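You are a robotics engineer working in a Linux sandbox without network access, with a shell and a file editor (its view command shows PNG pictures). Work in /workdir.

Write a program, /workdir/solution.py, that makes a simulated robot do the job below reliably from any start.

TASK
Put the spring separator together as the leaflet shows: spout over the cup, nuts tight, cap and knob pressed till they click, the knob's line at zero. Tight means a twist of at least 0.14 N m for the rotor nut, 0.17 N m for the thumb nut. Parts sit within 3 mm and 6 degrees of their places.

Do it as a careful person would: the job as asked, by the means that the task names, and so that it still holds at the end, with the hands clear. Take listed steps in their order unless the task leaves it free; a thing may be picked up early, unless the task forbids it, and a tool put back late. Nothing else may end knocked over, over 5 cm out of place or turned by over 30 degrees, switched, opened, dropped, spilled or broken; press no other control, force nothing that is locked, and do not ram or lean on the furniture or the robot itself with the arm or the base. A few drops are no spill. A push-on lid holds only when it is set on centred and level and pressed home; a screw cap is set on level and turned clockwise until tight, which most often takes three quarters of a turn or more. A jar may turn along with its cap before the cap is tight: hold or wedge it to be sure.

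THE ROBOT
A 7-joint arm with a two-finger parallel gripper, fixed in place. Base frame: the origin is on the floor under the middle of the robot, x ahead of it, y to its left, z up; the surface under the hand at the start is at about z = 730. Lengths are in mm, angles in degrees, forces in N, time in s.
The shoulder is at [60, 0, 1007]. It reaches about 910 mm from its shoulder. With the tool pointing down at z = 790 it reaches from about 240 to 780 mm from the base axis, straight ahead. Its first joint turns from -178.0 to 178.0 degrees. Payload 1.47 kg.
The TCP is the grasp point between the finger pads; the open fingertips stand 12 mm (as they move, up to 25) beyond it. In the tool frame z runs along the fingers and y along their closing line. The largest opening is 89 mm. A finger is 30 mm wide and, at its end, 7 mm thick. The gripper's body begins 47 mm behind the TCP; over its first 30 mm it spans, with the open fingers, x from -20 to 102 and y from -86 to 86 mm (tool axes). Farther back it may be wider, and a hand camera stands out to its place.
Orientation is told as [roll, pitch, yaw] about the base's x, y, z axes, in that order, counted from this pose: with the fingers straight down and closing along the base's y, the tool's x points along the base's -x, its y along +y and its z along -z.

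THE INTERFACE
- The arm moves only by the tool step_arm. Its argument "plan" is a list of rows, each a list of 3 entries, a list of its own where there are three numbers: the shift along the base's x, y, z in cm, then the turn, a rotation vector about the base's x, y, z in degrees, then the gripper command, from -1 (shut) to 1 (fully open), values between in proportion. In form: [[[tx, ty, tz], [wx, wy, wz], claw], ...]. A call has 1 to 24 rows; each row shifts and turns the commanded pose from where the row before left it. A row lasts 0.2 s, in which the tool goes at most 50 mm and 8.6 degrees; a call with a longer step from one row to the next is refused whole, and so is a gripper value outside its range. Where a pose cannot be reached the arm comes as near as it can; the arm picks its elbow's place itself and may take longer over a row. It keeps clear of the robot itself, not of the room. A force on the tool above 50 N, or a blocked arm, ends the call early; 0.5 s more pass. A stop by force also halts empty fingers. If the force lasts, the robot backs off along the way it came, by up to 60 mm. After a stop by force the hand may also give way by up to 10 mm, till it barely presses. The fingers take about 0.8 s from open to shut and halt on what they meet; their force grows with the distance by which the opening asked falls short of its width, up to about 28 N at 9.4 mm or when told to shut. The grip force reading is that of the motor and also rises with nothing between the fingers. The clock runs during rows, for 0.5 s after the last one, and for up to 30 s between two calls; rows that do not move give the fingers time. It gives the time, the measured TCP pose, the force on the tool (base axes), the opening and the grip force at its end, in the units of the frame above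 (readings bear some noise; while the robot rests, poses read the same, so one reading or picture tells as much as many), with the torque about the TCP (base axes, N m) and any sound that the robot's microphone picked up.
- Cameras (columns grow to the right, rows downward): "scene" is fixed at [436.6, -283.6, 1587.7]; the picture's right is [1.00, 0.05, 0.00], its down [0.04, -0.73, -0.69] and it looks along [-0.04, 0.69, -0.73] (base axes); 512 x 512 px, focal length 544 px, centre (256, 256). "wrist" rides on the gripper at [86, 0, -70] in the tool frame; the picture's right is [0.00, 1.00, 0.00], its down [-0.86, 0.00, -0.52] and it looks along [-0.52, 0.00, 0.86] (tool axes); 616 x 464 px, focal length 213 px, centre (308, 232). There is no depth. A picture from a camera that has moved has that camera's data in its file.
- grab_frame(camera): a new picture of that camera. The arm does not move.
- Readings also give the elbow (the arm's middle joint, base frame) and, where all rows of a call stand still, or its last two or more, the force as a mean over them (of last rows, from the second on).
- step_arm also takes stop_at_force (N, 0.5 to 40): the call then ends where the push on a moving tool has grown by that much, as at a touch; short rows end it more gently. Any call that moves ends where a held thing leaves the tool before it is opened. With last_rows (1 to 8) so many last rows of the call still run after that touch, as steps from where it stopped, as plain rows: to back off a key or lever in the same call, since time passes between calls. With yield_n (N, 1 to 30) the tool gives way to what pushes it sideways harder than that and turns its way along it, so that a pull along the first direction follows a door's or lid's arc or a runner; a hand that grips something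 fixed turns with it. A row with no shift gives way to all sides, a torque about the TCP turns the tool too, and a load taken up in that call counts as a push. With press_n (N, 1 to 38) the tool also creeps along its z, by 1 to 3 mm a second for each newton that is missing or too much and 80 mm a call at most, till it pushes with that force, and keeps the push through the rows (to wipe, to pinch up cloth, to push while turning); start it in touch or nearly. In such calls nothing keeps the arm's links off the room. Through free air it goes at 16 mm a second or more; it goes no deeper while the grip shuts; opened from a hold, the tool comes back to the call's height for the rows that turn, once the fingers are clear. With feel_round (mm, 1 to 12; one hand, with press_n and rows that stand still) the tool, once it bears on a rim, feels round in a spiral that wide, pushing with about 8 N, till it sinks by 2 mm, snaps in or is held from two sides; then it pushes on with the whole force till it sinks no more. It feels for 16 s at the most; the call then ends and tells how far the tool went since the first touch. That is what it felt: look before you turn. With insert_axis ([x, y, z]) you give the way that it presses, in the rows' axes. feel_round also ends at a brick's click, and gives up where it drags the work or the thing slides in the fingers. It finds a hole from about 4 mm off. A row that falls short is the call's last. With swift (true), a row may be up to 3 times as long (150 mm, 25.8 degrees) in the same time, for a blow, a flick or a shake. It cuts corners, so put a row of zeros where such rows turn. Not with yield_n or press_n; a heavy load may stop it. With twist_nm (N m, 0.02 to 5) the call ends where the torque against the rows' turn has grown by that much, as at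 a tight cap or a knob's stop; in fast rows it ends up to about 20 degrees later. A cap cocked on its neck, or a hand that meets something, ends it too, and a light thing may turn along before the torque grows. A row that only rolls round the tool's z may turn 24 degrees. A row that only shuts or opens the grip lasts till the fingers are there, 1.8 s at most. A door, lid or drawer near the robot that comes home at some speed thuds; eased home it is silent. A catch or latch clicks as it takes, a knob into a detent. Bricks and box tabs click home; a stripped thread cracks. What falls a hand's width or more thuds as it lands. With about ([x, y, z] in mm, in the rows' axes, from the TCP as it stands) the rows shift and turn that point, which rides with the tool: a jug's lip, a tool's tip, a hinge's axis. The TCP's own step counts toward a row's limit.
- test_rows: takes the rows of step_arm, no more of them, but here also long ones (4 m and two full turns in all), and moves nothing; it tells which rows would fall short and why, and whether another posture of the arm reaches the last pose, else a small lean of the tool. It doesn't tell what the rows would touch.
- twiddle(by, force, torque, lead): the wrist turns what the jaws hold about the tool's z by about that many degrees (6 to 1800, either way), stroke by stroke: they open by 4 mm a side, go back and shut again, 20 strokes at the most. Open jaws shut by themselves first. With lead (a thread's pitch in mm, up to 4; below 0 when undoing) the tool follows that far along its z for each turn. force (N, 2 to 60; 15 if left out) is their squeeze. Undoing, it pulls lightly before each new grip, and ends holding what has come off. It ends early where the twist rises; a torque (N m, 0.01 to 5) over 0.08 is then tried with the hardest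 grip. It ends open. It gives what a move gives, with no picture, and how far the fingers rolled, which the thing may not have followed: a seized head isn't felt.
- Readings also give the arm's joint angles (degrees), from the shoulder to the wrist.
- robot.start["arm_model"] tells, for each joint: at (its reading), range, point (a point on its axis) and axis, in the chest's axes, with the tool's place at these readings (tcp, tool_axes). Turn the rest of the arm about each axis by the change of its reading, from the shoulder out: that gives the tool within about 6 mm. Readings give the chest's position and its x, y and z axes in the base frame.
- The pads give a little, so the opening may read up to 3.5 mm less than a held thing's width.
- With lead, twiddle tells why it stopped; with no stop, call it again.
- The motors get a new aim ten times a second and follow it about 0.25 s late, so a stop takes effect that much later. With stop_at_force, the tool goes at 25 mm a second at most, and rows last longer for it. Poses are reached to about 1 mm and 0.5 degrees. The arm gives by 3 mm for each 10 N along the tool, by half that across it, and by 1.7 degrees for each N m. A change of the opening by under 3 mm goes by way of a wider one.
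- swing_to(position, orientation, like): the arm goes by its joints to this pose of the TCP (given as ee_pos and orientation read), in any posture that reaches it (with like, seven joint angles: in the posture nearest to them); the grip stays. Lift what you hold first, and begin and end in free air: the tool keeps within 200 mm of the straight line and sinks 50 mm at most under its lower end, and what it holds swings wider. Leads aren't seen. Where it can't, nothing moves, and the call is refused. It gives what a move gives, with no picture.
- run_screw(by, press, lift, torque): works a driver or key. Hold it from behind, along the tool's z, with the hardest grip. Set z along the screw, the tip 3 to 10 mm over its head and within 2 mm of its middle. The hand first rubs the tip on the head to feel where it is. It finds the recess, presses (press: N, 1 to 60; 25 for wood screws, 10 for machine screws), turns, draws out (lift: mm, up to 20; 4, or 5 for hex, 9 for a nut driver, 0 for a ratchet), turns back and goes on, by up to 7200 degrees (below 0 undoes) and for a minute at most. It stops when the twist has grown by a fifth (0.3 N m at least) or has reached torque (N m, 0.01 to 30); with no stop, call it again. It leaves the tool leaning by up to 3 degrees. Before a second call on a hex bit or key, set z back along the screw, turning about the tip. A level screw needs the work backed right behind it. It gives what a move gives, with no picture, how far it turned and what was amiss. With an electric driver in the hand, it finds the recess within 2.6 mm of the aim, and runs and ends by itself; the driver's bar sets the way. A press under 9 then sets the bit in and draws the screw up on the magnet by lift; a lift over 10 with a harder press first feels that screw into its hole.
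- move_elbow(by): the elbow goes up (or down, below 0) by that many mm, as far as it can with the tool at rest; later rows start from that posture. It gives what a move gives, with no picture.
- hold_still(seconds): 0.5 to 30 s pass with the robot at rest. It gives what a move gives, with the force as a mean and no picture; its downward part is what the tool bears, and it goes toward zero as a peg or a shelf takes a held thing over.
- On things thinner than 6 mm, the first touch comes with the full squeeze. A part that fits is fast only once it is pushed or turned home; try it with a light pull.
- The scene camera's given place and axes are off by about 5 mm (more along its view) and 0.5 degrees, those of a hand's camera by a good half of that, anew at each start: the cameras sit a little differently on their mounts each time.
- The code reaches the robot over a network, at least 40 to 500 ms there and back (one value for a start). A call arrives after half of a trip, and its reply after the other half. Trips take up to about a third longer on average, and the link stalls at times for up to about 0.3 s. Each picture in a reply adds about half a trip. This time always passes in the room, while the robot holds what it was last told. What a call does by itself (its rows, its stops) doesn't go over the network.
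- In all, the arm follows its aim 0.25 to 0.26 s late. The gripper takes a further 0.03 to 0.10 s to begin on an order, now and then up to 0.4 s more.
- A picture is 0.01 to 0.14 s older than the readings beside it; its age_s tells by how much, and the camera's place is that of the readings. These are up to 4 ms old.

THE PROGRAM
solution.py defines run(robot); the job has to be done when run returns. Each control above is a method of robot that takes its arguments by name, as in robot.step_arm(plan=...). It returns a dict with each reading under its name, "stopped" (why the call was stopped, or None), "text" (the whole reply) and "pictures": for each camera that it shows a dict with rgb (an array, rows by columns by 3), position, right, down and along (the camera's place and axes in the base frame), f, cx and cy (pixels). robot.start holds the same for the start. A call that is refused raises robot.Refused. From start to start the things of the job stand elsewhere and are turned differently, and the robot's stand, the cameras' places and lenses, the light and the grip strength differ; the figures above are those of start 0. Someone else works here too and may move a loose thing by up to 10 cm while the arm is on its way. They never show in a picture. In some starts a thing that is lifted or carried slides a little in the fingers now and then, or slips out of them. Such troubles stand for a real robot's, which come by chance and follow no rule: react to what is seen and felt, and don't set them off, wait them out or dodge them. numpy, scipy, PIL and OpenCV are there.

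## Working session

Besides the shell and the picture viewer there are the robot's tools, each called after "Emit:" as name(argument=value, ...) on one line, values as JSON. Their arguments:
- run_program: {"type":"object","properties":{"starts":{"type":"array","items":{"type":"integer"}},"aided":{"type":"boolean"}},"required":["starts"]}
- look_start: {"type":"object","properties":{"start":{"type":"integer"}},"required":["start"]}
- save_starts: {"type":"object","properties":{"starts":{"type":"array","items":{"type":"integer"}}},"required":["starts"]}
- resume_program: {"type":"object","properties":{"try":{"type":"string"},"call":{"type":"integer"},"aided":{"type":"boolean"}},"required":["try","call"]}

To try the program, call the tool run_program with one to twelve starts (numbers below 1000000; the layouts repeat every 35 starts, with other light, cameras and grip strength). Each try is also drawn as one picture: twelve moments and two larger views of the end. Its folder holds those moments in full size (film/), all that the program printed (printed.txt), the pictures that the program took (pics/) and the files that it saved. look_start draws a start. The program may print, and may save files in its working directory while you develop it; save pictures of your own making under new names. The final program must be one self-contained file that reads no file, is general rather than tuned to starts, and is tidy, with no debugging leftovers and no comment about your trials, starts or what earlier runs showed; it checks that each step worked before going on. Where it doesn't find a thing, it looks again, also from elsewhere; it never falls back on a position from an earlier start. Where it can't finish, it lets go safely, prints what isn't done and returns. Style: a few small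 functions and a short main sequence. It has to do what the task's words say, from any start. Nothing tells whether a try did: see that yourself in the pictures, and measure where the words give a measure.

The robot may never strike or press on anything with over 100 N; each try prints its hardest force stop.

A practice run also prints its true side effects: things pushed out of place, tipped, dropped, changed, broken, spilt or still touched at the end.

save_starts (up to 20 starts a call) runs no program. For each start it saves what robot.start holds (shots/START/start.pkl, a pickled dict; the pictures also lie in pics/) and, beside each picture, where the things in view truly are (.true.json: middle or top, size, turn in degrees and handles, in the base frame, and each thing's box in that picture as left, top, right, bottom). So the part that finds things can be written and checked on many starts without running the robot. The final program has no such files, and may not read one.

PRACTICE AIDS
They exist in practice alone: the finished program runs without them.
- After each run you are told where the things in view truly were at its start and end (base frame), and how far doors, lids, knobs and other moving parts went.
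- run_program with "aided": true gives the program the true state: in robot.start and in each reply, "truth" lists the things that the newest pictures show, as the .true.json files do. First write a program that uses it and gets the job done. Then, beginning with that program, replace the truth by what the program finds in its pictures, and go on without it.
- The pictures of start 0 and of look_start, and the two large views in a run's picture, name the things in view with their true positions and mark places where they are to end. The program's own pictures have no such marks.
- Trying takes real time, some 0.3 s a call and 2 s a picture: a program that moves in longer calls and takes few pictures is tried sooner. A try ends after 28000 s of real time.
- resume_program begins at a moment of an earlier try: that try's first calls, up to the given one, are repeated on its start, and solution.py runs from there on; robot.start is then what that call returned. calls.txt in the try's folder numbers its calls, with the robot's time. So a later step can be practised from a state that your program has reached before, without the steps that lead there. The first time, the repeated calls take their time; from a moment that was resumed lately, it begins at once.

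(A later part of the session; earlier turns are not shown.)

```bash
cd /workdir; cat src/f_plan.py src/g_bench.py
```

```text
# ---------------------------------------------------------------- choosing a hold

LEANS = (0, 4, 8, 12, 16, 20, 26, 32, 38, 44, 50)
LOW_PITCH = -32


def hand_boxes(gap):
    """The hand as boxes in the tool frame: body, wrist, stalk, camera and the fingers' sections."""
    half, tip = gap / 2, fingertip(gap)
    boxes = [((-21, 24), (-57, 57), (-130, -47)), ((-57, 45), (-45, 45), (-330, -88)),
             ((24, 70), (-8, 8), (-110, -76)), ((66, 104), (-17, 17), (-110, -52))]
    for thick, start, end in ((7, 0, 21), (13, 21, 43), (18, 43, 55), (30, 55, 66), (46, 66, 100)):
        boxes += [((-15, 15), y, (tip - end, tip - start)) for y in ((half, half + thick), (-half - thick, -half))]
    return np.array(boxes).transpose(2, 0, 1)[:, :, None]


def clearance(tool, gap, points):
    P = carry_points(inv(tool), points)
    P = P[(abs(P[:, 0] - 23) < 95) & (abs(P[:, 1]) < 105) & (P[:, 2] < 40)]
    low, high = hand_boxes(gap)
    beyond = np.maximum(low - P, P - high)
    return (norm(np.maximum(beyond, 0), axis=2) + np.minimum(beyond.max(2), 0)).min(initial=99)


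def hold_of(kind, grip, heading, lean):
    """The tool's pose in the part's frame.

    A leaning finger holds near its lower corner; on a wall, the middle of its covered face lies on the wall's tangent.
    """
    axes = tool_pose((0, 0, 0), heading, lean)[:3, :3]
    sin, cos = np.sin(np.radians(lean)), np.cos(np.radians(lean))
    ahead = min(10, lean / 2) * cos
    if grip.side:
        depth = kind.looks.height - grip.low
        ahead = depth * sin / cos / 2 + max(0, 15 * cos - depth * cos / (2 * sin + 1e-6))
    tip = grip.side * axes[:, 1] + ahead * unit(heading) + UP * (grip.low + 15 * sin)
    return pose(tip - fingertip(grip.width) * axes[:, 2], axes)


def ease(arm, tool, rise, grip, obstacles):
    """How comfortably the hand stands at this pose and above it; minus infinity where it cannot."""
    if not (arm.reaches(tool, -5) and arm.reaches(raised(tool, rise), -5)):
        return -np.inf
    room = clearance(tool, grip.width + grip.spare, obstacles)
    strain = max(0, 9 - min(arm.slack(tool), arm.slack(raised(tool, rise))))
    return 5 * np.log(min(room, 12)) - abs(arm.twist(tool)) / 40 - 1.2 * strain if room > 0.5 else -np.inf


@dataclass
class Move:
    grip: Grip
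    hold: np.ndarray
    goal: np.ndarray


def plan_move(arm, bench, part, goals, ways):
    """The best hold with which the part can be taken and set at one of the goals, or None."""
    kind, obstacles, best = part.kind, bench.obstacles(part), (-np.inf, None)
    swings = (0, -30, -60) if kind.thread else (0,)
    for lean, grip in product(LEANS, kind.grips):
        if best[0] > 25 - 0.6 * lean:
            break
        holds = {heading: hold_of(kind, grip, heading, lean) for heading in grip.headings}
        take = {heading: ease(arm, part.pose @ hold, 15, grip, obstacles) - 10 * bench.misses_near(part.pose @ hold)
                for heading, hold in holds.items()}
        if max(take.values()) == -np.inf:
            continue
        for goal in goals:
            put = {heading: min(ease(arm, goal @ upright(0, 0, 0, spin) @ hold, kind.sink, grip, obstacles)
                                for spin in swings) for heading, hold in holds.items()}
            for first, last in product(holds, holds):
                value = take[first] + put[last] - 0.6 * lean
                if (last - first) % (360 // ways) == 0 and value > best[0]:
                    best = value, Move(grip, holds[first], goal @ upright(0, 0, 0, last - first))
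    return best[1]


def roomy(arm, tool, grip, obstacles, room):
    return arm.reaches(tool, 0) and clearance(tool, grip.width + grip.spare, obstacles) > room


def turning_move(arm, part, site, facing, askew, swing):
    """The move that sets a fallen part down at the site, its top led from facing to the site's x and swung up.

    The hand stands askew of the part's axis; the fingers go as deep as the table lets them at both ends.
    """
    kind = part.kind
    tool = arm.within_reach(tool_pose(part.middle, facing + askew, LOW_PITCH * bool(swing)))
    skin, body = (carry_points(inv(tool) @ part.pose, P) for P in (kind.skin, skin_of(kind.shape[:1])))
    width, tip = np.ptp(skin[:, 1]), fingertip(np.ptp(skin[:, 1]))
    hold = inv(part.pose) @ tool @ pose((body[:, 0].mean(), skin[:, 1].min() + width / 2, body[:, 2].mean() + 10 - tip))
    axes = turn(unit(yaw_of(site) - 90), swing) @ turn(UP, yaw_of(site) - facing) @ part.pose[:3, :3]
    goal = pose(site[:3, 3], axes) @ pose(-kind.middle)
    goal = raised(goal, TABLE_Z - Part(kind, goal, 0).foot)
    for T, floor in ((part.pose, part.foot), (goal, TABLE_Z)):
        corners = carry_points(T @ hold, [(-15, 0, tip), (15, 0, tip)])
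        hold = inv(T) @ raised(T @ hold, max(0, floor + 0.3 - corners[:, 2].min()))
    return Move(Grip(width, 12, 0), hold, goal)


def turning_sites(arm, bench, part, obstacles):
    """Free places and headings at which the hand can swing a part up from the table; the nearest first."""
    grip = Grip(2 * part.kind.radius, 12, 0)
    for spot in sorted(bench.free_spots(part), key=lambda spot: norm(spot - part.middle[:2])):
        place = np.r_[spot, TABLE_Z + max(26, part.kind.radius + 12)]
        for heading in arm.bearing(place) + np.array(sorted(range(-125, 126, 25), key=abs)):
            if all(roomy(arm, tool_pose(place, heading, LOW_PITCH + swing), grip, obstacles, 7) for swing in (0, 90)):
                yield upright(*spot, TABLE_Z, heading)


def plan_turn(arm, bench, part):
    """The move that swings a fallen part toward upright or, failing that, lays it where the hand can do so."""
    obstacles, top = bench.obstacles(part), part.pose[:3, 2]
    facings = [np.degrees(np.arctan2(top[1], top[0]))]
    if part.tilt > 155:
        facings = arm.bearing(part.middle) + np.array([0, 60, -60, 120, -120])
    ways = [(facing, 0, min(part.tilt, 90)) for facing in facings if part.foot < TABLE_Z + 2]
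    ways += [(facing, askew, 0) for askew in (0, 180, 90, -90) for facing in facings]
    for (facing, askew, swing), site in product(ways, islice(turning_sites(arm, bench, part, obstacles), 20)):
        move = turning_move(arm, part, site, facing, askew, swing)
        take, put = part.pose @ move.hold, move.goal @ move.hold
        if (move.grip.width + move.grip.spare < FULL_GAP and not bench.misses_near(take)
                and roomy(arm, take if swing else raised(take, 12), move.grip, obstacles, 1)
                and roomy(arm, put, move.grip, obstacles, 4)):
            return move
    raise Trouble("it lies where the hand cannot turn it over")
# ---------------------------------------------------------------- keeping track of the bench

LOOKOUTS = ((0, -220), (-280, -200), (-280, 20), (260, 40), (260, -190))


class Bench:
    """Where the base and the parts are believed to be."""

    def __init__(self, base):
        self.base, self.loose, self.built, self.fixtures = base, [], [], []
        self.leaflet, self.stands, self.misses = np.zeros((0, 3)), [], []
        self.usual_scores = {kind: 0.25 if kind is DRUM else 0.5 for kind in LEAFLET_ORDER}

    def missing(self):
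        """The kinds of the parts whose place is not known."""
        known = [part.kind for part in self.built + self.loose]
        return [kind for kind in LEAFLET_ORDER for _ in kind.seats[known.count(kind):]]

    def strike_off(self, part):
        self.loose = [other for other in self.loose if other is not part]

    def misses_near(self, tool):
        """How often a grasp from about this pose has failed."""
        return sum(apart(tool, T) < 25 and norm(rotation_between(tool, T)) < 25 for T in self.misses)

    def move_base(self, T):
        for part in self.built:
            part.pose = T @ inv(self.base) @ part.pose
        self.base = T

    def shapes(self, but=None):
        return [(BASE, self.base), *self.fixtures,
                *((part.kind.shape, part.pose) for part in self.built + self.loose if part is not but)]

    def skins(self, but=None):
        return np.vstack([carry_points(T, skin_of(shape)) for shape, T in self.shapes(but)])

    def obstacles(self, but=None):
        """Points to keep clear of; as the hand comes from above, everything counts down to the table."""
        tops = self.skins(but)
        tops = tops[np.argsort(-tops[:, 2])]
        tops = tops[np.unique((tops[:, :2] / 2).round(), axis=0, return_index=True)[1]]
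        return np.vstack([self.leaflet, *(tops[tops[:, 2] - drop > TABLE_Z] - UP * drop for drop in range(0, 220, 14))])

    def has_room_for(self, part):
        """Whether the part could be where it seems to be: borne by something, and not in another's place."""
        things = self.obstacles()
        beneath = things[norm(things[:, :2] - part.middle[:2], axis=1) < 45]
        return part.foot < beneath[:, 2].max(initial=TABLE_Z + 4) + 3 and not any(
            other.kind.topples and norm(other.middle - part.middle) < 8 for other in self.loose + self.built)

    def free_spots(self, part):
        """Places on the table, among those where the parts first stood, with room enough for this one."""
        spots = np.mgrid[-1000:1000:25, -1000:1000:25].reshape(2, -1).T
        spots = spots[Delaunay(self.stands).find_simplex(spots) >= 0]
        room = cdist(spots, self.obstacles(part)[:, :2]).min(1)
        on_table = carry_points(inv(self.base), np.c_[spots, np.full(len(spots), TABLE_Z + 5)])
        return spots[(room > part.kind.radius + 12) & ~BASE[0].inside(on_table) & ~BASE[1].inside(on_table)]


def go_along(arm, path, speed):
    arm.raise_elbow()
    if not arm.follow(path, speed):
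        raise Trouble(f"the arm was stopped on its way ({arm.reading['stopped']})")


def travel(arm, bench, target):
    """Takes the empty hand over everything to above the target."""
    ceiling = bench.skins()[:, 2].max() + 18
    arm.straighten(ceiling + 90)
    tips = [(-15, 0, 25), (15, 0, 25)]
    ends = (raised(T, max(0, ceiling - carry_points(T, tips)[:, 2].min())) for T in (arm.aim, target))
    go_along(arm, arm.arc(*ends), speed=200)


def passing_height(T, held, obstacles):
    """The height at which the tool, with what it holds, passes clear over everything round this pose.

    A tube that is pinched by its wall sags on its far side if it slides, so it is given more room.
    """
    skin = carry_points(T @ inv(held.hold), held.part.kind.skin)
    beneath = obstacles[cdist(obstacles[:, :2], skin[::3, :2]).min(1) < 25]
    sag = 32 * bool(held.grip.side and beneath[:, 2].max(initial=0) > TABLE_Z + DECK + 20)
    rise = beneath[:, 2].max(initial=TABLE_Z) + 18 + sag - skin[:, 2].min()
    return T[2, 3] + next((dz for dz in rise + np.arange(0, 200, 6)
                           if clearance(raised(T, dz), held.grip.width, obstacles) > 14), rise + 200)


def carry(arm, bench, held, target):
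    """Takes a held part to the target or above it, no higher over things than it must be."""
    path, obstacles = arm.arc(arm.aim, target), bench.obstacles(held.part)
    heights = [arm.aim[2, 3], *(passing_height(T, held, obstacles) for T in path), target[2, 3]]
    go_along(arm, [arm.within_reach(raised(T, max(heights[k:k + 3]) - T[2, 3])) for k, T in enumerate(path)], speed=100)


def look_at(arm, bench, point, distance=215, twist=0, lean=16):
    """A view of a point that is given in the base's frame."""
    T = arm.pointing_at(carry_points(bench.base, point), distance, twist, lean)
    travel(arm, bench, T)
    return arm.look()


def track_base(bench, view, screens=()):
    """Follows the base if the view shows that it has shifted; tells whether it is in sight at all."""
    found = fit(BASE, bench.base, [view], (3, 3, 0, 0, 0, 2), (3, 1.5, 0.7), [*bench.shapes()[1:], *screens])
    dbg('base', (inv(bench.base) @ found.pose)[:2, 3], yaw_of(inv(bench.base) @ found.pose), found.score, found.points)
    if found.score > 0.22 and found.points > 60 and (
            apart(found.pose, bench.base) > 0.8 or abs(yaw_of(inv(bench.base) @ found.pose)) > 0.6):
        bench.move_base(found.pose)
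    return found.score > 0.18 or found.points < 60


def find_base(arm, bench):
    for twist in (0, 70, -70):
        view = look_at(arm, bench, (0, 0, 30), 230, twist)
        if not track_base(bench, view):
            guess = guess_base(view)
            if guess is None:
                continue
            bench.move_base(fit(BASE, guess, [view], blurs=(6, 3, 1.5, 0.7)).pose)
        if track_base(bench, view):
            return view
    raise Trouble("the base is not to be seen")


def look_round(arm, bench, twist=0):
    return [look_at(arm, bench, (x, y, 0), twist=twist) for x, y in LOOKOUTS]


def look_closely(arm, bench, kind, place):
    """Views of a place from three sides, from as low as the things round it allow."""
    views, obstacles = [], bench.obstacles()
    for twist in (110, 0, -110):
        T = arm.pointing_at(place, 45 + max(kind.top, 2 * kind.radius) / 2, twist)
        while clearance(T, arm.gap, obstacles) < 12:
            T = raised(T, 8)
        travel(arm, bench, T)
        arm.follow([arm.within_reach(raised(T, min(25, arm.aim[2, 3] - T[2, 3])))], speed=100)
        arm.approach(T)
        views.append(arm.look())
    return views


def examine(arm, bench, kind, guesses):
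    """Looks closely at guessed poses till one is beyond doubt, else takes the best; tells whether any will do."""
    found, usual = [], bench.usual_scores[kind]
    for guess in guesses:
        chart = Chart(look_closely(arm, bench, kind, carry_points(guess, kind.middle)), bench.base)
        dbg('EXAMINE', kind.name.replace(' ', '_'), arm.robot.n, guess.ravel())
        part = recognise(chart, kind, guess, bench.shapes())
        dbg_lie(arm, part)
        if part.score > 0.6 * usual and chart.likeness(part) > 0.1 and bench.has_room_for(part):
            found.append(part)
            if part.score > max(0.25, 0.85 * usual):
                break
    bench.loose += sorted(found, key=lambda part: part.score)[-1:]
    return bool(found)


def guess_places(chart, bench, kind, last_place):
    """Where a missing part may be: on its seat, standing elsewhere on the table or on the base, or fallen."""
    known = bench.loose + bench.built
    found = [T for T in (bench.base @ seat for seat in kind.seats) if apart(T, pose(last_place)) < 30 + kind.radius
             and all(part.kind is not kind or apart(part.pose, T) > 5 for part in bench.built)]
    found = sorted(found, key=lambda T: apart(T, pose(last_place)))[:1]
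    found += [part.pose for part in find_parts(chart, [kind], known)]
    on_deck = [T for T in map(pose, chart.likely_spots(kind, DECK)) if apart(T, bench.base) < 150 and not kind.topples]
    patches = chart.patches(kind)
    patches = patches[np.argsort(norm(patches[:, :2] - last_place[:2], axis=1) / 400 - np.log(patches[:, 3]))]
    alike = [part for part in known if tint_match(kind, part.kind.looks.tint) > 0.3]
    for T in [*on_deck[:1], *map(pose, patches[:, :3] - kind.middle)]:
        if (all(apart(T, other) > 22 for other in found)
                and all(apart(T, part.pose) > part.kind.radius + 4 for part in alike)):
            found.append(T)
    return found[:5]


def take_stock(arm, bench, views, last_place):
    """Strikes off the parts that are no longer where they were and searches for the missing ones."""
    chart = Chart(views, bench.base)
    bench.loose = [part for part in bench.loose if still_there(chart, part, bench.shapes(part))]
    for twist in (70, None):
        for kind in bench.missing():
            examine(arm, bench, kind, guess_places(chart, bench, kind, last_place))
        if twist is None or not bench.missing():
            break
        chart = Chart(look_round(arm, bench, twist) + look_round(arm, bench, -twist), bench.base)


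def lay_out(arm, bench, views):
    """Finds the things on the table; while some are missing, looks again from elsewhere."""
    for twist in (70, -70, None):
        chart = Chart(views, bench.base)
        found = find_parts(chart, bench.missing())
        if len(found) == len(bench.missing()) or twist is None:
            break
        views = views + look_round(arm, bench, twist)
    bench.loose, bench.leaflet, bench.stands = found, chart.leaflet(), [part.pose[:2, 3] for part in found]
    bench.usual_scores.update({part.kind: part.score for part in found})
    paddles = [part.pose for part in found if part.kind is PADDLE]
    if len(paddles) == len(PADDLE.seats):
        bench.fixtures = [(PADDLE_REST, upright(*np.mean(paddles, 0)[:2, 3], TABLE_Z, yaw_of(paddles[0])))]


def calibrate(arm, bench, base, views, mount_spread):
    """Fits the base's pose together with the way that the hand's camera sits on its mount."""
    found = fit(BASE, base, views, (8, 8, 0, 0, 0, 6), (8, 5, 3, 1.5, 0.7, 0.7), mount_spread=mount_spread)
    dbg('calib', found.pose[:3, 3], yaw_of(found.pose), found.score, found.mount[:3, 3], rotation_between(np.eye(4), found.mount))
    if found.score > 0.2:
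        bench.base, arm.mount = found.pose, arm.mount @ found.mount
        for view in views:
            view.camera = view.camera @ found.mount


def survey(arm):
    """Finds the base and the parts."""
    base = guess_base(View(arm.robot.grab_frame(camera="scene")["pictures"]["scene"]))
    bench = Bench(upright(*arm.tool[:2, 3], TABLE_Z) if base is None else base)
    view = look_at(arm, bench, (0, 0, 30), 230)
    base = guess_base(view)
    if base is not None:
        calibrate(arm, bench, base, [view], (0, 0, 5, 0, 0, 0))
    views = [view if track_base(bench, view) else find_base(arm, bench)]
    views += [look_at(arm, bench, (0, -30, 40), 165, twist, lean=0) for twist in (135, 45, -45, -135)]
    views += look_round(arm, bench)
    calibrate(arm, bench, bench.base, views, (2.5, 2.5, 5, 0.4, 0.4, 0.4))
    lay_out(arm, bench, views)
    return bench
```

```bash
cd /workdir; cat src/h_handling.py src/i_job.py
```

```text
# ---------------------------------------------------------------- handling one part

HOPS = sorted(((1.08 * (i + j % 2 / 2), 0.8 * j, 0) for i in range(-4, 5) for j in range(-2, 3)),
              key=lambda hop: np.hypot(hop[0], 1.68 * hop[1]))[:27]


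@dataclass
class Held:
    """A part between the fingers; hold is the tool's pose in the part's frame."""
    part: Part
    grip: Grip
    hold: np.ndarray

    @property
    def pads(self):
        """Where the pads bear on the part, in the tool's frame."""
        return UP * (fingertip(self.grip.width) - 5)


def sight_part(bench, part, view):
    """Corrects the part's place and turn. A paddle may lean in its slot; the fingers will right it."""
    starts, spread = [part.pose], loose_spread(part.kind, 3)
    if part.kind is PADDLE:
        starts, spread = [part.pose @ pose(axes=turn(X, lean)) for lean in (0, -5, 5, -10, 10)], (1.5, 1.5, 0, 0, 0, 3)
    found = best_fit(part.kind.shape, starts, [view], spread, screens=bench.shapes(part), frame=part.pose)
    off = inv(part.pose) @ found.pose
    dbg('see', part.kind.name, off[:2, 3], yaw_of(off), tilt_of(off), found.score, part.score, found.points)
    if found.score < 0.4 * part.score:
        raise Trouble("it is not where it was")
    part.pose = part.pose @ upright(*off[:3, 3], yaw_of(off))


def shut_on(arm, bench, grip):
    arm.open_to(0)
    dbg('gap', arm.gap, grip.width)
    if not -2.5 < arm.gap - grip.width < 3:
        bench.misses.append(arm.tool)
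        raise Trouble("the fingers missed it")


def grasp(arm, bench, part, move):
    """Comes down on the part, looking twice on the way, and shuts the fingers on it."""
    kind, grip = part.kind, move.grip
    bench.strike_off(part)
    arm.open_to(grip.width + grip.spare)
    travel(arm, bench, raised(part.pose @ move.hold, kind.top + 20))
    for height in (kind.top - grip.low + 10, 0):
        sight_part(bench, part, arm.look())
        target = raised(part.pose @ move.hold, height)
        if not arm.approach(target) and arm.tool[2, 3] > target[2, 3] + 2:
            bench.misses.append(arm.tool)
            raise Trouble("the hand touched something on its way to it")
    shut_on(arm, bench, grip)
    view = arm.look()
    hold = inv(part.pose) @ view.tool
    held = Held(part, grip, hold @ pose(Y * (inv(hold) @ move.hold)[1, 3]))
    if grip.side:
        refit_hold(held, view, (0.5, 0.5, 0.5, 1.5, 1.5, 5))
    follow_turn(held, view)
    return held


def follow_turn(held, view, screens=()):
    """Follows a part that has turned about its own axis between the pads."""
    if held.part.kind in (KNOB, ROTOR, LID):
        starts = [view.tool @ inv(held.hold) @ upright(0, 0, 0, angle) for angle in (0, -5, 5, -10, 10)]
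        found = best_fit(held.part.kind.shape, starts, [view], (0.5, 0.5, 0, 0, 0, 3), screens=screens)
        dbg('turned', yaw_of(inv(starts[0]) @ found.pose), found.score)
        held.hold = inv(found.pose) @ view.tool


def refit_hold(held, view, spread, screens=(), drops=(0,)):
    """Fits the held part's pose; spread is given at the pads, along and about the tool's axes."""
    starts = [raised(view.tool @ inv(held.hold), -drop) for drop in drops]
    found = best_fit(held.part.kind.shape, starts, [view], spread, blurs=(3, 2, 1, 0.7), screens=screens,
                     frame=view.tool @ pose(held.pads))
    dbg('refit', (inv(view.tool) @ found.pose)[:3, 3] - inv(held.hold)[:3, 3], rotation_between(inv(held.hold), inv(view.tool) @ found.pose), found.score, found.points)
    held.hold = inv(found.pose) @ view.tool


def watch_hold(arm, held, view, screens):
    """Checks that the part is still held and follows it if it has slid.

    One picture tells little along the line of sight, so that is left alone unless a slide shows across it.
    """
    kind = held.part.kind
    if not arm.holds(held.grip):
        raise Trouble("it has slipped out")
    believed = view.tool @ inv(held.hold)
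    sight = carry_points(believed, UP * kind.looks.height) - view.camera[:3, 3]
    sight, closing = sight / norm(sight), view.tool[:3, 1]
    across = np.cross(closing, sight) / norm(np.cross(closing, sight))
    frame = pose(carry_points(view.tool, held.pads), np.c_[across, np.cross(sight, across), sight])
    found = fit(kind.shape, believed, [view], (4, 0.5, 0, 0, 0, 0), (3, 2, 1, 0.7), screens, frame)
    slide = norm(found.pose[:3, 3] - believed[:3, 3])
    dbg('slide', (inv(frame) @ found.pose @ inv(believed) @ frame)[:2, 3], found.score, found.points)
    if kind is not PADDLE and slide < 1:
        held.hold = inv(found.pose) @ view.tool
    if slide > 1 or held.grip.side:
        refit_hold(held, view, (3, 0.5, 3, 0.5 + bool(held.grip.side), 3, 2 * (kind.ways < 24)), screens,
                   drops=np.arange(0, kind.top - held.grip.low - 2, 5))
    follow_turn(held, view, screens)


def lift(arm):
    if not arm.approach(raised(arm.aim, 12), force=10):
        raise Trouble("it did not come up")


def bring_over(arm, bench, held, goal, height):
    """Carries the part to that height above the goal, which is given in the base's frame."""
    lift(arm)
    carry(arm, bench, held, raised(bench.base @ goal @ held.hold, height + 20))
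    arm.snapped = False
    for above in (8, 2):
        view = arm.look()
        watch_hold(arm, held, view, bench.shapes(held.part))
        dbg_truth(arm, bench, held)
        if not track_base(bench, view, [(held.part.kind.shape, view.tool @ inv(held.hold))]):
            raise Trouble("the base is not where it was")
        if not arm.approach(raised(bench.base @ goal @ held.hold, height + above)):
            raise Trouble("it touched something on its way down")


def lower(arm, target, deeper=5):
    """Goes gently down till it touches, at most to that much below the target; tells its height above the target."""
    for height in [*np.arange(arm.aim[2, 3] - target[2, 3] - 24, 2 - deeper, -24), -deeper]:
        if not arm.approach(raised(target, height), speed=6, force=3.5):
            break
    return arm.tool[2, 3] - target[2, 3]


def insert(arm, held, goal, play):
    """Lowers the held part till it is at the goal, or till it is held from several sides.

    Where the part bears on a rim, it hops round and wriggles till it goes in.
    """
    aim, rim, knocks, across = goal, np.inf, 0, turn(UP, yaw_of(goal @ held.hold))
    while knocks < 3:
        height = lower(arm, aim @ held.hold)
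        dbg('lowered', height, (inv(goal @ held.hold) @ arm.tool)[:2, 3])
        if height < play:
            return
        if height < rim - 1.5:
            rim, middle, hops, knocks = height, aim, zip(HOPS, cycle((1, -1, 0))), 0
        hop, way = next(hops, (None, 0))
        if hop is None:
            raise Trouble("it does not go in")
        aim = pose(across @ hop) @ middle @ upright(0, 0, 0, way * held.part.kind.wriggle)
        arm.follow([raised(arm.aim, 1.5), raised(aim @ held.hold, height + 1.5)], speed=10)
        knocks += norm(arm.reading["contact_force"][:2]) > 3.5


def press_home(arm, grip, target):
    """Presses the part down till it snaps; before each harder try the fingers take a fresh hold at the target."""
    for force in (14, 22, 30):
        if not arm.snapped:
            arm.approach(raised(arm.aim, -3 - 0.3 * force), speed=4, force=force)
        if arm.snapped:
            return
        arm.open_to(grip.width + grip.spare)
        arm.follow([target], speed=20)
        arm.open_to(0)
    raise Trouble("it does not snap home")


def let_go(arm, grip):
    arm.open_to(grip.width + grip.spare)
    arm.approach(raised(arm.aim, 35))


def fit_at_seat(bench, part, views):
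    """Fits the part to what stands on its seat or is caught above it."""
    starts = [raised(part.pose, height) for height in (0, 4, 8, part.kind.sink)]
    spread = (0.7, 0.7, 3, 0, 0, 0) if part.kind is PADDLE else (0.7, 0.7, 3, 1, 1, 8 * (part.kind.ways < 24))
    found = best_fit(part.kind.shape, starts, views, spread, screens=bench.shapes(part))
    dbg('SEATED', part.kind.name, (inv(part.pose) @ found.pose)[:3, 3], yaw_of(inv(part.pose) @ found.pose), tilt_of(found.pose), found.score, part.score, found.points)
    return found


def sits_right(part, found):
    off = inv(part.pose) @ found.pose
    return (found.points > 10 and found.score > 0.45 * part.score
            and norm(off[:3, 3]) < 2.9 and max(tilt_of(off), abs(yaw_of(off))) < 4)


def look_at_seat(arm, bench, part):
    return [look_at(arm, bench, carry_points(inv(bench.base), part.pose[:3, 3]), 120, twist, 0) for twist in (60, -60)]


def check_seated(arm, bench, part):
    """Makes sure that the part is where it was put; in doubt, looks from two more sides."""
    views = [arm.look()]
    dbg_truth(arm, bench, part)
    if not sits_right(part, fit_at_seat(bench, part, views)):
        if not sits_right(part, fit_at_seat(bench, part, views + look_at_seat(arm, bench, part))):
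            raise Trouble("it does not sit right")
    if part.kind.snap and not arm.snapped:
        raise Trouble("it has come off again")


# ---------------------------------------------------------------- nuts

STROKE = 240
SNUG, AMPLE, TWIST_NOISE = 0.12, 0.25, 0.035


class Nut:
    """A held nut on its thread; the hand swings round it, clockwise as the angle falls.

    left is how far the nut is still above its seat, going by the turns made.
    """

    def __init__(self, arm, move, left, obstacles):
        self.arm, self.grip, self.axis, self.left = arm, move.grip, move.goal[:3, 3], left
        self.home = self.start = move.goal @ move.hold
        high, low = (self.limit(way, obstacles) for way in (1, -1))
        self.last = max(low, min(0, high - STROKE, -STROKE / 2 - arm.twist(self.home)))
        self.first = min(high, self.last + STROKE)
        self.angle, self.start, self.twists = 0.0, raised(arm.aim, -left), [0.0]
        dbg('range', self.first, self.last)
        if self.first - self.last < 20:
            raise Trouble("the hand has no room to turn it")

    def tool_at(self, angle, left):
        return pose(self.axis + UP * max(left, -0.3)) @ upright(0, 0, 0, angle) @ pose(-self.axis) @ self.start

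    def limit(self, way, obstacles):
        for angle in way * np.arange(0, 300, 5.0):
            T = self.tool_at(angle + 5 * way, 0)
            if not self.arm.reaches(raised(T, self.left), 4) or clearance(T, self.grip.width + 7, obstacles) < 0.5:
                break
        return angle

    def swing(self, angle, step, lead=PITCH, **options):
        """Swings the hand to the angle by rows of that step, sinking by lead for each turn."""
        before, middle, tool = self.angle, (self.angle + angle) / 2, self.arm.tool
        turns = np.linspace(0, before - angle, 2 + int(abs(before - angle) / step))[1:]
        free = self.arm.follow([self.tool_at(before - t, self.left - lead * t / 360) for t in turns],
                               spin_rate=(step + 1.5) / ROW_TIME, settle=0, swift=step > 7, **options)
        self.angle = middle + wrap(yaw_of(self.arm.tool) - yaw_of(self.start) - middle)
        self.left -= lead * (before - self.angle) / 360
        if lead and free:
            self.feel_axis(tool)
        return free

    def regrip(self):
        self.arm.open_to(self.grip.width + 7)
        self.start = self.home
        self.swing(self.first, 22, lead=0)
        self.arm.open_to(0)
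        if not self.arm.holds(self.grip):
            raise Trouble("the fingers missed it")

    def feel_axis(self, before):
        """The nut leads the hand, so a wide swing from that pose shows where its axis truly is."""
        motion = self.arm.tool @ inv(before)
        if abs(yaw_of(motion)) > 50:
            pads = self.axis * UP + UP * (self.left + self.grip.low)
            axis = np.r_[np.linalg.solve(np.eye(2) - motion[:2, :2], carry_points(motion, pads)[:2]), self.axis[2]]
            dbg('axis', axis - self.axis)
            self.axis, self.home = axis, pose(axis - self.axis) @ self.home

    def run_down(self, height):
        """Screws on, stroke by stroke, till the nut is at that height or snug."""
        while self.swing(max(self.last, self.angle - 360 * (self.left - height) / PITCH), 15, twist_nm=SNUG):
            if self.left < height + 0.05:
                break
            self.regrip()
        dbg('left', self.left)

    def bears(self, twist):
        """Turns on by small steps till the nut has borne more than the twist, amply or time and again."""
        fresh = []
        while self.angle - 6 > self.last and len(fresh) < (24 if max(fresh, default=0) > 0.1 else 4):
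            self.swing(self.angle - 6, 6.5)
            lever = (self.arm.tool[:3, 3] - self.axis) / 1000
            fresh.append(self.arm.reading["wrist_torque"][2] + np.cross(lever, self.arm.reading["contact_force"])[2])
            self.twists.append(fresh[-1])
            dbg('twist', fresh[-1])
            margin = TWIST_NOISE if len(self.twists) < 48 else 0
            if min(self.twists[-2:]) > AMPLE or sum(felt > twist + margin for felt in self.twists) > 3:
                return True
        return False
# ---------------------------------------------------------------- the job

TRIES = 6


def set_down(arm, bench, held, spot):
    """Stands the held part at a pose on the table."""
    bring_over(arm, bench, held, inv(bench.base) @ spot, held.part.kind.stand + 4)
    arm.held = None
    insert(arm, held, spot, play=3)
    let_go(arm, held.grip)
    bench.loose.append(Part(held.part.kind, spot, held.part.score))


def bring_nearer(arm, bench, part):
    """Moves a part that no one hold can take to its seat to where the hand has more choice."""
    spots = sorted(bench.free_spots(part),
                   key=lambda spot: abs(norm(spot - arm.shoulder[:2]) - 520) + 0.2 * norm(spot - part.pose[:2, 3]))
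    move = plan_move(arm, bench, part, [upright(*spot, TABLE_Z) for spot in spots[:3]], ways=24)
    if move is None:
        bench.strike_off(part)
        raise Trouble("it is out of the hand's reach")
    arm.held = grasp(arm, bench, part, move)
    set_down(arm, bench, arm.held, move.goal)


def turn_over(arm, bench, part):
    """Brings a fallen part one move nearer to standing upright, and looks how it has come to rest."""
    bench.strike_off(part)
    move = plan_turn(arm, bench, part)
    tool = part.pose @ move.hold
    dbg('PLAN turn', part.kind.name, part.tilt, Part(part.kind, move.goal, 0).tilt, tilt_of(tool), tilt_of(move.goal @ move.hold), arm.twist(tool), arm.twist(move.goal @ move.hold), move.grip.width, move.goal[:3, 3])
    arm.open_to(move.grip.width + move.grip.spare)
    travel(arm, bench, raised(tool, 60))
    arm.approach(raised(tool, 14))
    lower(arm, tool, deeper=1)
    arm.follow([raised(arm.aim, 0.6)], speed=10)
    shut_on(arm, bench, move.grip)
    held = Held(part, move.grip, inv(part.pose) @ arm.tool)
    lift(arm)
    carry(arm, bench, held, raised(move.goal @ held.hold, 20))
    lower(arm, move.goal @ held.hold)
    let_go(arm, move.grip)
    if not examine(arm, bench, part.kind, [move.goal]):
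        raise Trouble("it is not where it was set down")


def choose_move(arm, bench, kind, seat):
    """A loose part of this kind and the move that takes it to the seat; if need be it is stood up or fetched first."""
    for _ in range(TRIES):
        parts = [part for part in bench.loose if part.kind is kind]
        parts.sort(key=lambda part: apart(part.pose, bench.base @ seat) > 4)
        fallen = [part for part in parts if part.tilt > 30]
        if not parts:
            raise Trouble("it is nowhere to be seen")
        if fallen:
            turn_over(arm, bench, fallen[0])
            continue
        for part in parts:
            move = plan_move(arm, bench, part, [bench.base @ seat], kind.ways)
            if move:
                dbg('PLAN', kind.name, tilt_of(move.hold), move.grip.side, yaw_of(move.hold), arm.twist(part.pose @ move.hold), arm.twist(move.goal @ move.hold))
                return part, move
        bring_nearer(arm, bench, parts[0])
    raise Trouble("no hold takes it to its seat")


def fit_part(arm, bench, kind, seat):
    """Sets a part of this kind on the seat. A nut stops a turn short of it, or it would tip what it clamps."""
    part, move = choose_move(arm, bench, kind, seat)
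    goal = inv(bench.base) @ move.goal
    held = arm.held = grasp(arm, bench, part, move)
    if apart(part.pose, move.goal) > 4:
        left = kind.thread
        bring_over(arm, bench, held, goal, kind.sink)
    else:
        left = max(0, part.pose[2, 3] - move.goal[2, 3])
        arm.approach(raised(move.goal @ held.hold, left))
    move.goal = bench.base @ goal
    insert(arm, held, raised(move.goal, kind.thread + kind.snap), kind.play)
    part.pose, arm.held = raised(move.goal, PITCH * bool(kind.thread)), None
    if kind.snap:
        press_home(arm, move.grip, raised(move.goal @ move.hold, kind.snap))
    if kind.thread:
        Nut(arm, move, np.clip(left, 1.1 * PITCH, kind.thread), bench.obstacles(part)).run_down(PITCH)
    let_go(arm, move.grip)
    check_seated(arm, bench, part)
    bench.built.append(part)


def tighten(arm, bench, kind, seat):
    """Turns the nut on this seat till it is tight."""
    nuts = [part for part in bench.built if part.kind is kind]
    part = min(nuts, key=lambda part: apart(part.pose, bench.base @ seat))
    move = plan_move(arm, bench, part, [bench.base @ seat], kind.ways)
    if move is None:
        raise Trouble("it is out of the hand's reach")
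    left = part.pose[2, 3] - move.goal[2, 3]
    part.pose = raised(move.goal, left)
    dbg('PLAN tighten', kind.name, tilt_of(move.hold), arm.twist(move.goal @ move.hold))
    grasp(arm, bench, part, move)
    part.pose = move.goal = raised(part.pose, -left)
    nut = Nut(arm, move, left, bench.obstacles(part))
    for _ in range(10):
        nut.run_down(-4)
        nut.regrip()
        if nut.bears(kind.tight):
            let_go(arm, move.grip)
            return check_seated(arm, bench, part)
        if nut.left < -3.9:
            break
    raise Trouble("it does not get tight")


def leaflet_steps():
    """The steps in their order; of two nuts the first is tightened once more after the second."""
    for kind in LEAFLET_ORDER:
        yield from ((fit_part, kind, seat) for seat in kind.seats)
        if kind.thread:
            yield from ((tighten, kind, seat) for seat in kind.seats + kind.seats[:-1])


def clear_hand(arm, bench):
    """Puts back what the hand still holds, or at least lowers it onto something, and lifts the hand clear."""
    held, arm.held = arm.held, None
    with suppress(Trouble):
        if held and arm.holds(held.grip):
            arm.approach(raised(arm.aim, held.part.kind.sink), force=10)
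            return set_down(arm, bench, held, held.part.pose)
    with suppress(Trouble):
        if held and arm.holds(held.grip):
            lower(arm, raised(arm.aim, -250))
    arm.open_to(arm.gap + 8)
    arm.approach(raised(arm.aim, 35))


def recover(arm, bench):
    clear_hand(arm, bench)
    last_place = arm.tool[:3, 3]
    take_stock(arm, bench, [find_base(arm, bench)] + look_round(arm, bench), last_place)


def attempt(arm, bench, step, kind, seat):
    """Tries a step, after each mishap with a fresh look at everything; tells whether it worked."""
    for tries in range(TRIES):
        try:
            if tries:
                recover(arm, bench)
            step(arm, bench, kind, seat)
            return True
        except Trouble as trouble:
            print(f"{kind.name}: {trouble}")
            dbg('TROUBLE', trouble)
    return False


def assemble(arm, bench, steps):
    """Works through the steps, striking off those that are done, and leaves the hand clear."""
    while steps and attempt(arm, bench, *steps[0]):
        steps.pop(0)
        dbg_checkpoint(arm, bench, steps)
    arm.deadline = arm.reading["time_s"] + 200
    clear_hand(arm, bench)
    look_at(arm, bench, (0, -60, 120))


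def get_bearings(arm):
    for _ in range(TRIES):
        with suppress(Trouble):
            return survey(arm)
    raise Trouble("the base is not to be seen")


def run(robot):
    arm, steps = Arm(robot), list(leaflet_steps())
    try:
        bench = get_bearings(arm)
        dbg_checkpoint(arm, bench, steps)
        assemble(arm, bench, steps)
    except Trouble as trouble:
        print(trouble)
    undone = [f"{'tighten' if step is tighten else 'fit'} the {kind.name}" for step, kind, _ in steps]
    print("not done: " + ", ".join(undone) if undone else "the separator is together")
```

```bash
cd /workdir; cat dev/chk.py; cat dev/build.sh; cat dev/up.py; cat dev/full.py 2>/dev/null | head -80; ls dev runs/022 | head -150 | tr '\n' ' '
```

```text
import sys,re,glob,json,numpy as np
for d in sorted(glob.glob(f'/workdir/runs/{sys.argv[1]}_start*')):
    L=open(d+'/dbg.txt').read().split('\n')
    seat=[];tw=[];cur=[];tr=[]
    for l in L:
        if l.startswith('SEATED'):
            m=re.match(r'SEATED (.*) (\[.*\]) (\S+) (\S+) (\S+) (\S+) (\S+)',l); o=json.loads(m[2])
            seat.append((m[1],np.linalg.norm(o),abs(float(m[3])),float(m[4]),float(m[5])/float(m[6])))
        if l.startswith('twist'): cur.append(float(l.split()[1]))
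        if l.startswith('CHECKPOINT') and cur: tw.append(f'{max(cur):.2f}/{cur[-1]:.2f}({len(cur)})'); cur=[]
    if not seat: continue
    w=max(seat,key=lambda s:s[1]); y=max(seat,key=lambda s:s[2]); t=max(seat,key=lambda s:s[3]); q=min(seat,key=lambda s:s[4])
    print(d[-7:],len(seat),f'off {w[0]} {w[1]:.1f} | yaw {y[0]} {y[2]:.1f} | tilt {t[0]} {t[3]:.1f} | q {q[0]} {q[4]:.2f} | tw',*tw,'| hops',sum(l.startswith('lowered') for l in L),'|',L[-2][:9])
#!/bin/bash
cd /workdir
if [ -z "$1" ]; then cat src/*.py | grep -v "^ *dbg[a-z_]*(" > solution.py; else cat src/*.py dev/rec.py dev/common.py dev/$1.py > solution.py; fi
python3 -c "import ast;ast.parse(open('/workdir/solution.py').read())"; date
def topple(robot,arm,bench,part,rng):
    move=plan_move(arm,bench,part,[part.pose],24)
    if not move: return
    held=grasp(arm,bench,part,move)
    sites=list(islice(turning_sites(arm,bench,Part(part.kind,bench.base@upright(rng.uniform(-250,150),-150,0),0),bench.obstacles()),6))
    site=sites[rng.integers(len(sites))]
    lift(arm)
    T=arm.within_reach(tool_pose(site[:3,3]+UP*(rng.choice([40,55,75])+part.kind.radius),yaw_of(site)+rng.uniform(-60,60),rng.choice([-35,50,62])))
    carry(arm,bench,held,T); arm.follow([T],speed=100)
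    arm.open_to(arm.gap+14); arm.step([STILL]*3)
    return arm.tool[:3,3]
def main(robot):
    arm=Arm(robot); bench=survey(arm); dbg_checkpoint(arm,bench,list(leaflet_steps()))
    rng=np.random.default_rng(int(abs(bench.base[:2,3]).sum()*1000))
    for kind in [PADDLE]+[KINDS[k] for k in rng.permutation(len(KINDS))[:COUNT]]:
        try:
            dbg('TOPPLE',kind.name); place=topple(robot,arm,bench,[p for p in bench.loose if p.kind is kind][0],rng)
        except (Trouble,IndexError) as e:
            dbg('TOPPLE FAILED',e); place=arm.tool[:3,3]
        if place is None: continue
        for tries in range(3):
            try:
                clear_hand(arm,bench); take_stock(arm,bench,[find_base(arm,bench)]+look_round(arm,bench),place)
                if kind in bench.missing(): raise Trouble('not found')
                for _ in range(5):
                    fallen=[p for p in bench.loose if p.kind is kind and p.tilt>30]
                    if not fallen: break
                    turn_over(arm,bench,fallen[0])
                dbg('RESULT',kind.name,'fallen' if fallen else 'up',arm.reading['time_s']); break
            except Trouble as e:
                dbg('TROUBLE',e); place=arm.tool[:3,3]
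        if bench.missing(): break
    clear_hand(arm,bench); look_at(arm,bench,(0,-60,120))
KINDS=(PADDLE,THUMB_NUT,ROTOR_NUT,KNOB,SPACER,CUP,HOPPER,CAP); COUNT=3
run=recorded(main)
PATIENCE=2300
run=recorded(run)
dev: base0.pkl bases.pkl build.sh chk.py common.py core0.py data.py det.py det2.py det3.py drop.py drops.py e4.py e5.py e6.py e7.py e8.py e_1.py e_2.py e_3.py e_4.py e_5.py e_6.py ed.py err.py err2.py explore1.py explore2.py explore3.py full.py hold_test.py jj.py jj2.py kn.py lib.py lib0.py m1.py m2.py m3.py m4.py m5.py meas.py p1.py pad.py plan_test.py py q1.py q2.py q3.py q4.py q5.py q6.py q7.py q8.py q9.py r1.py rec.py s.sh seat_test.py site_test.py st.py t1.py t2.py t3.py t4.py tr.sh tune.py up.py v1.py v2.py vis0.py vw.py ls: cannot access 'runs/022': No such file or directory
```

```bash
cd /workdir; ls runs | tail -14; grep -n "SEATED paddle\|TROUBLE" runs/022_start93/dbg.txt; cat dev/rec.py dev/common.py dev/r1.py dev/drop.py; cat dev/s.sh dev/tr.sh; grep -h "^axis" runs/022_*/dbg.txt | head -20
```

```text
021_start66
021_start67
022_start100
022_start68
022_start69
022_start70
022_start71
022_start72
022_start73
022_start74
022_start75
022_start93
022_start95
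022_start98
332:SEATED paddle [0.0, 0.0, 0.0] -0.0 0.0 0.0 0.54 0
340:SEATED paddle [-0.44, 1.06, -0.2] -0.0 0.0 0.59 0.54 88
371:SEATED paddle [0.11, 1.19, -0.38] -0.0 0.0 0.59 0.53 46
402:SEATED paddle [-0.05, 0.0, 9.8] -0.0 0.0 0.45 0.52 1
409:SEATED paddle [-0.32, -0.45, -0.5] -0.0 0.0 0.64 0.52 90
440:SEATED paddle [0.22, -0.74, 0.6] -0.0 0.0 0.63 0.51 32


# ---- development recorder
import pickle as _pickle, time as _time, traceback as _tb, builtins as _bi
_LOG = []
_CUT = "; the commanded pose now lies on the row's line, as far along as the tool got"
_OUT = open('dbg.txt', 'w')
def dbg(*a):
    _OUT.write(' '.join(str(np.round(x, 2).tolist()) if isinstance(x, (np.ndarray, float)) else str(x) for x in a) + '\n'); _OUT.flush()
class Rec:
    def __init__(s, robot):
        s.robot, s.start, s.Refused, s.n, s.pics = robot, robot.start, robot.Refused, 0, 0
        s.truth, s.offset = robot.start.get('truth'), 0
    def __getattr__(s, name):
        def call(**kw):
            r = getattr(s.robot, name)(**kw); s.n += 1
            e = {k: v for k, v in r.items() if k != 'pictures'}
            e.update(call=name, n=s.n, args=kw)
            if r.get('pictures'):
                s.pics += 1; p = list(r['pictures'].values())[0]
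                e['pic'] = {**p, 'rgb': cv2.imencode('.jpg', p['rgb'], [cv2.IMWRITE_JPEG_QUALITY, 97, cv2.IMWRITE_JPEG_SAMPLING_FACTOR, cv2.IMWRITE_JPEG_SAMPLING_FACTOR_444])[1]}
                s.truth = r.get('truth')
                dbg(f'   #{s.n} picture')
            elif name != 'test_rows':
                known = ('time_s','ee_pos','orientation','contact_force','mean force','wrist_torque','finger_gap','grasp_force','joint angles','elbow','joints allow','chest')
                extra = ' | '.join(l for l in r['text'].split('\n') if not l.startswith(known))
                o = {k: (v if not isinstance(v, float) else round(v, 2)) for k, v in kw.items() if k not in ('plan', 'position', 'orientation', 'like')}
                dbg(f"   #{s.n} {name if name != 'step_arm' else len(kw['plan'])} {o or ''} t{r['time_s']} p{r['ee_pos']} y{r['orientation'][2]:.0f} F{r.get('mean force', r['contact_force'])} M{r['wrist_torque']} g{r['finger_gap']}/{r['grasp_force']} j3={r['joint angles'][2]:.0f} {extra.replace('the force on the tool changed by as much as was asked','FORCE').replace(_CUT,'')}")
            _LOG.append(e)
            return r
        return call
def recorded(main):
    def run(robot):
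        t = _time.time()
        try:
            main(Rec(robot))
        except Exception:
            print(_tb.format_exc()[-900:]); dbg(_tb.format_exc())
        _pickle.dump(_LOG, open('rec.pkl', 'wb'))
        dbg('real', _time.time() - t, 'cpu', _time.process_time())
    return run
NAMES={'speed knob':KNOB,'catch cup':CUP,'spacer ring':SPACER,'rotor':ROTOR,'rotor nut':ROTOR_NUT,'rotor paddle':PADDLE,'liner ring':LINER,'separator drum':DRUM,'drum lid':LID,'thumb nut':THUMB_NUT,'hopper':HOPPER,'hopper cap':CAP}
def true_pose(t):
    T=upright(*t['centre'][:2],t['foot_top_z'][0],t['yaw'])
    if t['name']=='separator drum': T=T@pose((0,21.5,0))
    return T
def dbg_truth(arm,bench,x):
    held=isinstance(x,Held); part=x.part if held else x
    P=arm.tool@inv(x.hold) if held else part.pose
    c=[t for t in (arm.robot.truth or []) if NAMES.get(t['name']) is part.kind]
    if c:
        t=min(c,key=lambda t:norm(true_pose(t)[:3,3]-P[:3,3])); T=true_pose(t)
        F=turn(UP,-yaw_of(arm.tool)) if held else inv(bench.base)[:3,:3]
        dbg('   truth-belief' if held else '   TRUTH-seat',F@(T[:3,3]-P[:3,3]),'yaw',round(wrap(t['yaw']-yaw_of(P),360/part.kind.ways),1) if part.kind.ways<24 else '','tilt',t['tilt'],round(tilt_of(P),1))
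def dbg_checkpoint(arm,bench,steps):
    pk=lambda L:[(LEAFLET_ORDER.index(p.kind),p.pose,p.score) for p in L]
    k=len(list(leaflet_steps()))-len(steps)
    dbg('CHECKPOINT',k,'call',arm.robot.n+arm.robot.offset,'t',arm.reading['time_s'])
    _pickle.dump(dict(n=arm.robot.n+arm.robot.offset,base=bench.base,mount=arm.mount,claw=arm.claw,step=k,loose=pk(bench.loose),built=pk(bench.built),leaflet=bench.leaflet,stands=bench.stands,fix=[T for _,T in bench.fixtures],model=arm.robot.start['arm_model']),open(f'state_{k}.pkl','wb'))
def restore(robot,path):
    s=_pickle.load(open(path,'rb')); robot.start.setdefault('arm_model',s['model']); robot.offset=s['n']
    arm=Arm(robot); arm.mount,arm.claw=s['mount'],s['claw']; bench=Bench(s['base'])
    un=lambda L:[Part(LEAFLET_ORDER[k],T,d) for k,T,d in L]
    bench.loose=un(s['loose']); bench.leaflet,bench.stands=s['leaflet'],s['stands']
    bench.fixtures=[(PADDLE_REST,T) for T in s['fix']]; steps=list(leaflet_steps())
    if 'step' in s: bench.built=un(s['built']); return arm,bench,steps[s['step']:]
    done=[x for x in steps if x[0] is fit_part][:s['done']]
    bench.built=[Part(k,bench.base@seat,.5) for _,k,seat in done]
    nxt=[i for i,x in enumerate(steps) if x[0] is fit_part][s['done']]
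    return arm,bench,steps[nxt:]
def dbg_lie(arm,part):
    c=[t for t in (arm.robot.truth or []) if NAMES.get(t['name']) is part.kind]
    if c:
        t=min(c,key=lambda t:norm(t['centre']-part.middle))
        dbg('   TRUTH-lie',np.array(t['centre'])-part.middle,'tilt',t['tilt'],round(part.tilt),'yaw',t['yaw'],round(yaw_of(part.pose)))
def main(robot):
    arm,bench,steps=restore(robot,'/workdir/runs/012_start2/state_4.pkl')
    assemble(arm,bench,steps[:3])
run=recorded(main)
def main(robot):
    arm=Arm(robot); bench=survey(arm); dbg_checkpoint(arm,bench,list(leaflet_steps()))
    rng=np.random.default_rng(int(abs(bench.base[:2,3]).sum()*1000))
    todo=[p for k in (KNOB,CUP,SPACER,ROTOR_NUT,THUMB_NUT,HOPPER,CAP) for p in bench.loose if p.kind is k]+[p for p in bench.loose if p.kind is PADDLE][1:3]
    for part in todo:
        try:
            h,v=rng.choice([18,50,150]),rng.choice([0,60,120,200])
            move=plan_move(arm,part,[part.pose],bench.obstacles(part),24)
            if not move: continue
            held=grasp(arm,bench,part,move)
            spots=sorted(bench.free_spots(part),key=lambda s:norm(s-part.pose[:2,3])+.5*abs(norm(s-arm.shoulder[:2])-520))
            goal=upright(*spots[0],TABLE_Z,yaw_of(part.pose))
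            d=bench.base[:3,3]-goal[:3,3]; d[2]=0; d=turn(UP,rng.choice([-70,70]))@d/norm(d)
            arm.approach(raised(arm.aim,12),force=10)
            T=raised(goal@held.hold,h)
            carry(arm,bench,held,pose(-d*v*.15)@T); arm.follow([arm.within_reach(pose(-d*v*.15)@T)],speed=100)
            c0,c1=arm.claw,2*(move.grip.width+8)/FULL_GAP-1
            row=lambda c:[[float(x) for x in d*v*.02],[0,0,0],float(c)]
            arm.claw=float(c1); arm.take(robot.step_arm(plan=[row(c1),row(c1)]+[[[0,0,0.3],[0,0,0],arm.claw]]*6)); arm.aim=arm.tool
            look_at(arm,bench,carry_points(inv(bench.base),goal[:3,3]))
            c=[t for t in robot.truth if NAMES.get(t['name']) is part.kind and all(norm(np.array(t['centre'][:2])-q.pose[:2,3])>8 for q in bench.loose if q is not part and q.kind is part.kind)]
            t=min(c,key=lambda t:norm(np.array(t['centre'][:2])-goal[:2,3])) if c else None
            dbg('DROP',part.kind.name.replace(' ','_'),h,v,*((t['tilt'],round(norm(np.array(t['centre'][:2])-goal[:2,3])),t['foot_top_z'][0]) if t else ('gone',)))
            if t: part.pose=upright(*t['centre'][:2],TABLE_Z)
            else: bench.loose.remove(part)
        except Trouble as e:
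            dbg('TROUBLE',e); arm.open_to(arm.gap+8); arm.approach(raised(arm.aim,35))
    dbg('ROUND',robot.n)
    find_base(arm,bench); look_round(arm,bench)
    for part in todo:
        if part in bench.loose:
            dbg('CLOSE',part.kind.name,robot.n)
            for twist in (0,100,-100): look_at(arm,bench,carry_points(inv(bench.base),part.pose[:3,3]),120,twist,0)
run=recorded(main)
#!/bin/bash
# summary of a run: s.sh 012_start0 [from-regex] [to-regex]
grep -v "^   #\|^identify\|^base\|^gap\|^calib" /workdir/runs/$1/dbg.txt | awk -v a="${2:-.}" -v b="${3:-NEVER}" '$0~a{p=1} p&&$0~b{print;exit} p' | sed 's/, /,/g; s/   truth-belief/TB/; s/lowered/L/; s/CHECKPOINT/CP/' | awk '{ if ($1=="PLAN"||$1=="TROUBLE"||$1=="SEATED") printf "\n"; printf "%s | ", $0 } END {print ""}'
#!/bin/bash
# recovery summary of a run: tr.sh 019_start55
grep -v "^   #\|^identify\|^base\|^gap\|^calib\|^slide\|^turned\|^twist\|^left\|^range\|^refit" /workdir/runs/$1/dbg.txt | awk '$1=="TROUBLE"{p=1} $1=="CHECKPOINT"{if(p)print; p=0} p' | awk '$1=="there"{ if ($(NF-2)<0.2||$NF<0.2||$(NF-3)>2) print; next} $1=="EXAMINE"{print $1,$2,$3,$7,$11,$15; next} {print}' | sed 's/, /,/g; s/the arm was stopped on its way (stopped in row [0-9]*: the held thing left.*/SLIP/; s/RECOGNISED/REC/; s/EXAMINE/EX/; s/lowered/L/' | awk '{ if ($1=="TROUBLE") printf "\n"; printf "%s | ", $0 } END {print ""}'
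axis [-0.33, 0.54, 0.0]
axis [-0.01, 0.05, 0.0]
axis [0.1, -0.13, 0.0]
axis [-0.12, 0.15, 0.0]
axis [0.0, -0.07, 0.0]
axis [-0.42, 0.35, 0.0]
axis [0.55, -0.48, 0.0]
axis [-0.0, 0.19, 0.0]
axis [-0.04, -0.03, 0.0]
axis [0.12, -0.01, 0.0]
axis [0.56, -0.07, 0.0]
axis [-0.86, 0.5, 0.0]
axis [0.33, 0.35, 0.0]
axis [-0.14, 0.88, 0.0]
axis [0.05, 0.17, 0.0]
axis [0.04, 0.01, 0.0]
axis [0.13, -0.22, 0.0]
axis [-0.03, 0.05, 0.0]
axis [-0.14, 0.03, 0.0]
axis [0.15, -0.07, 0.0]
```

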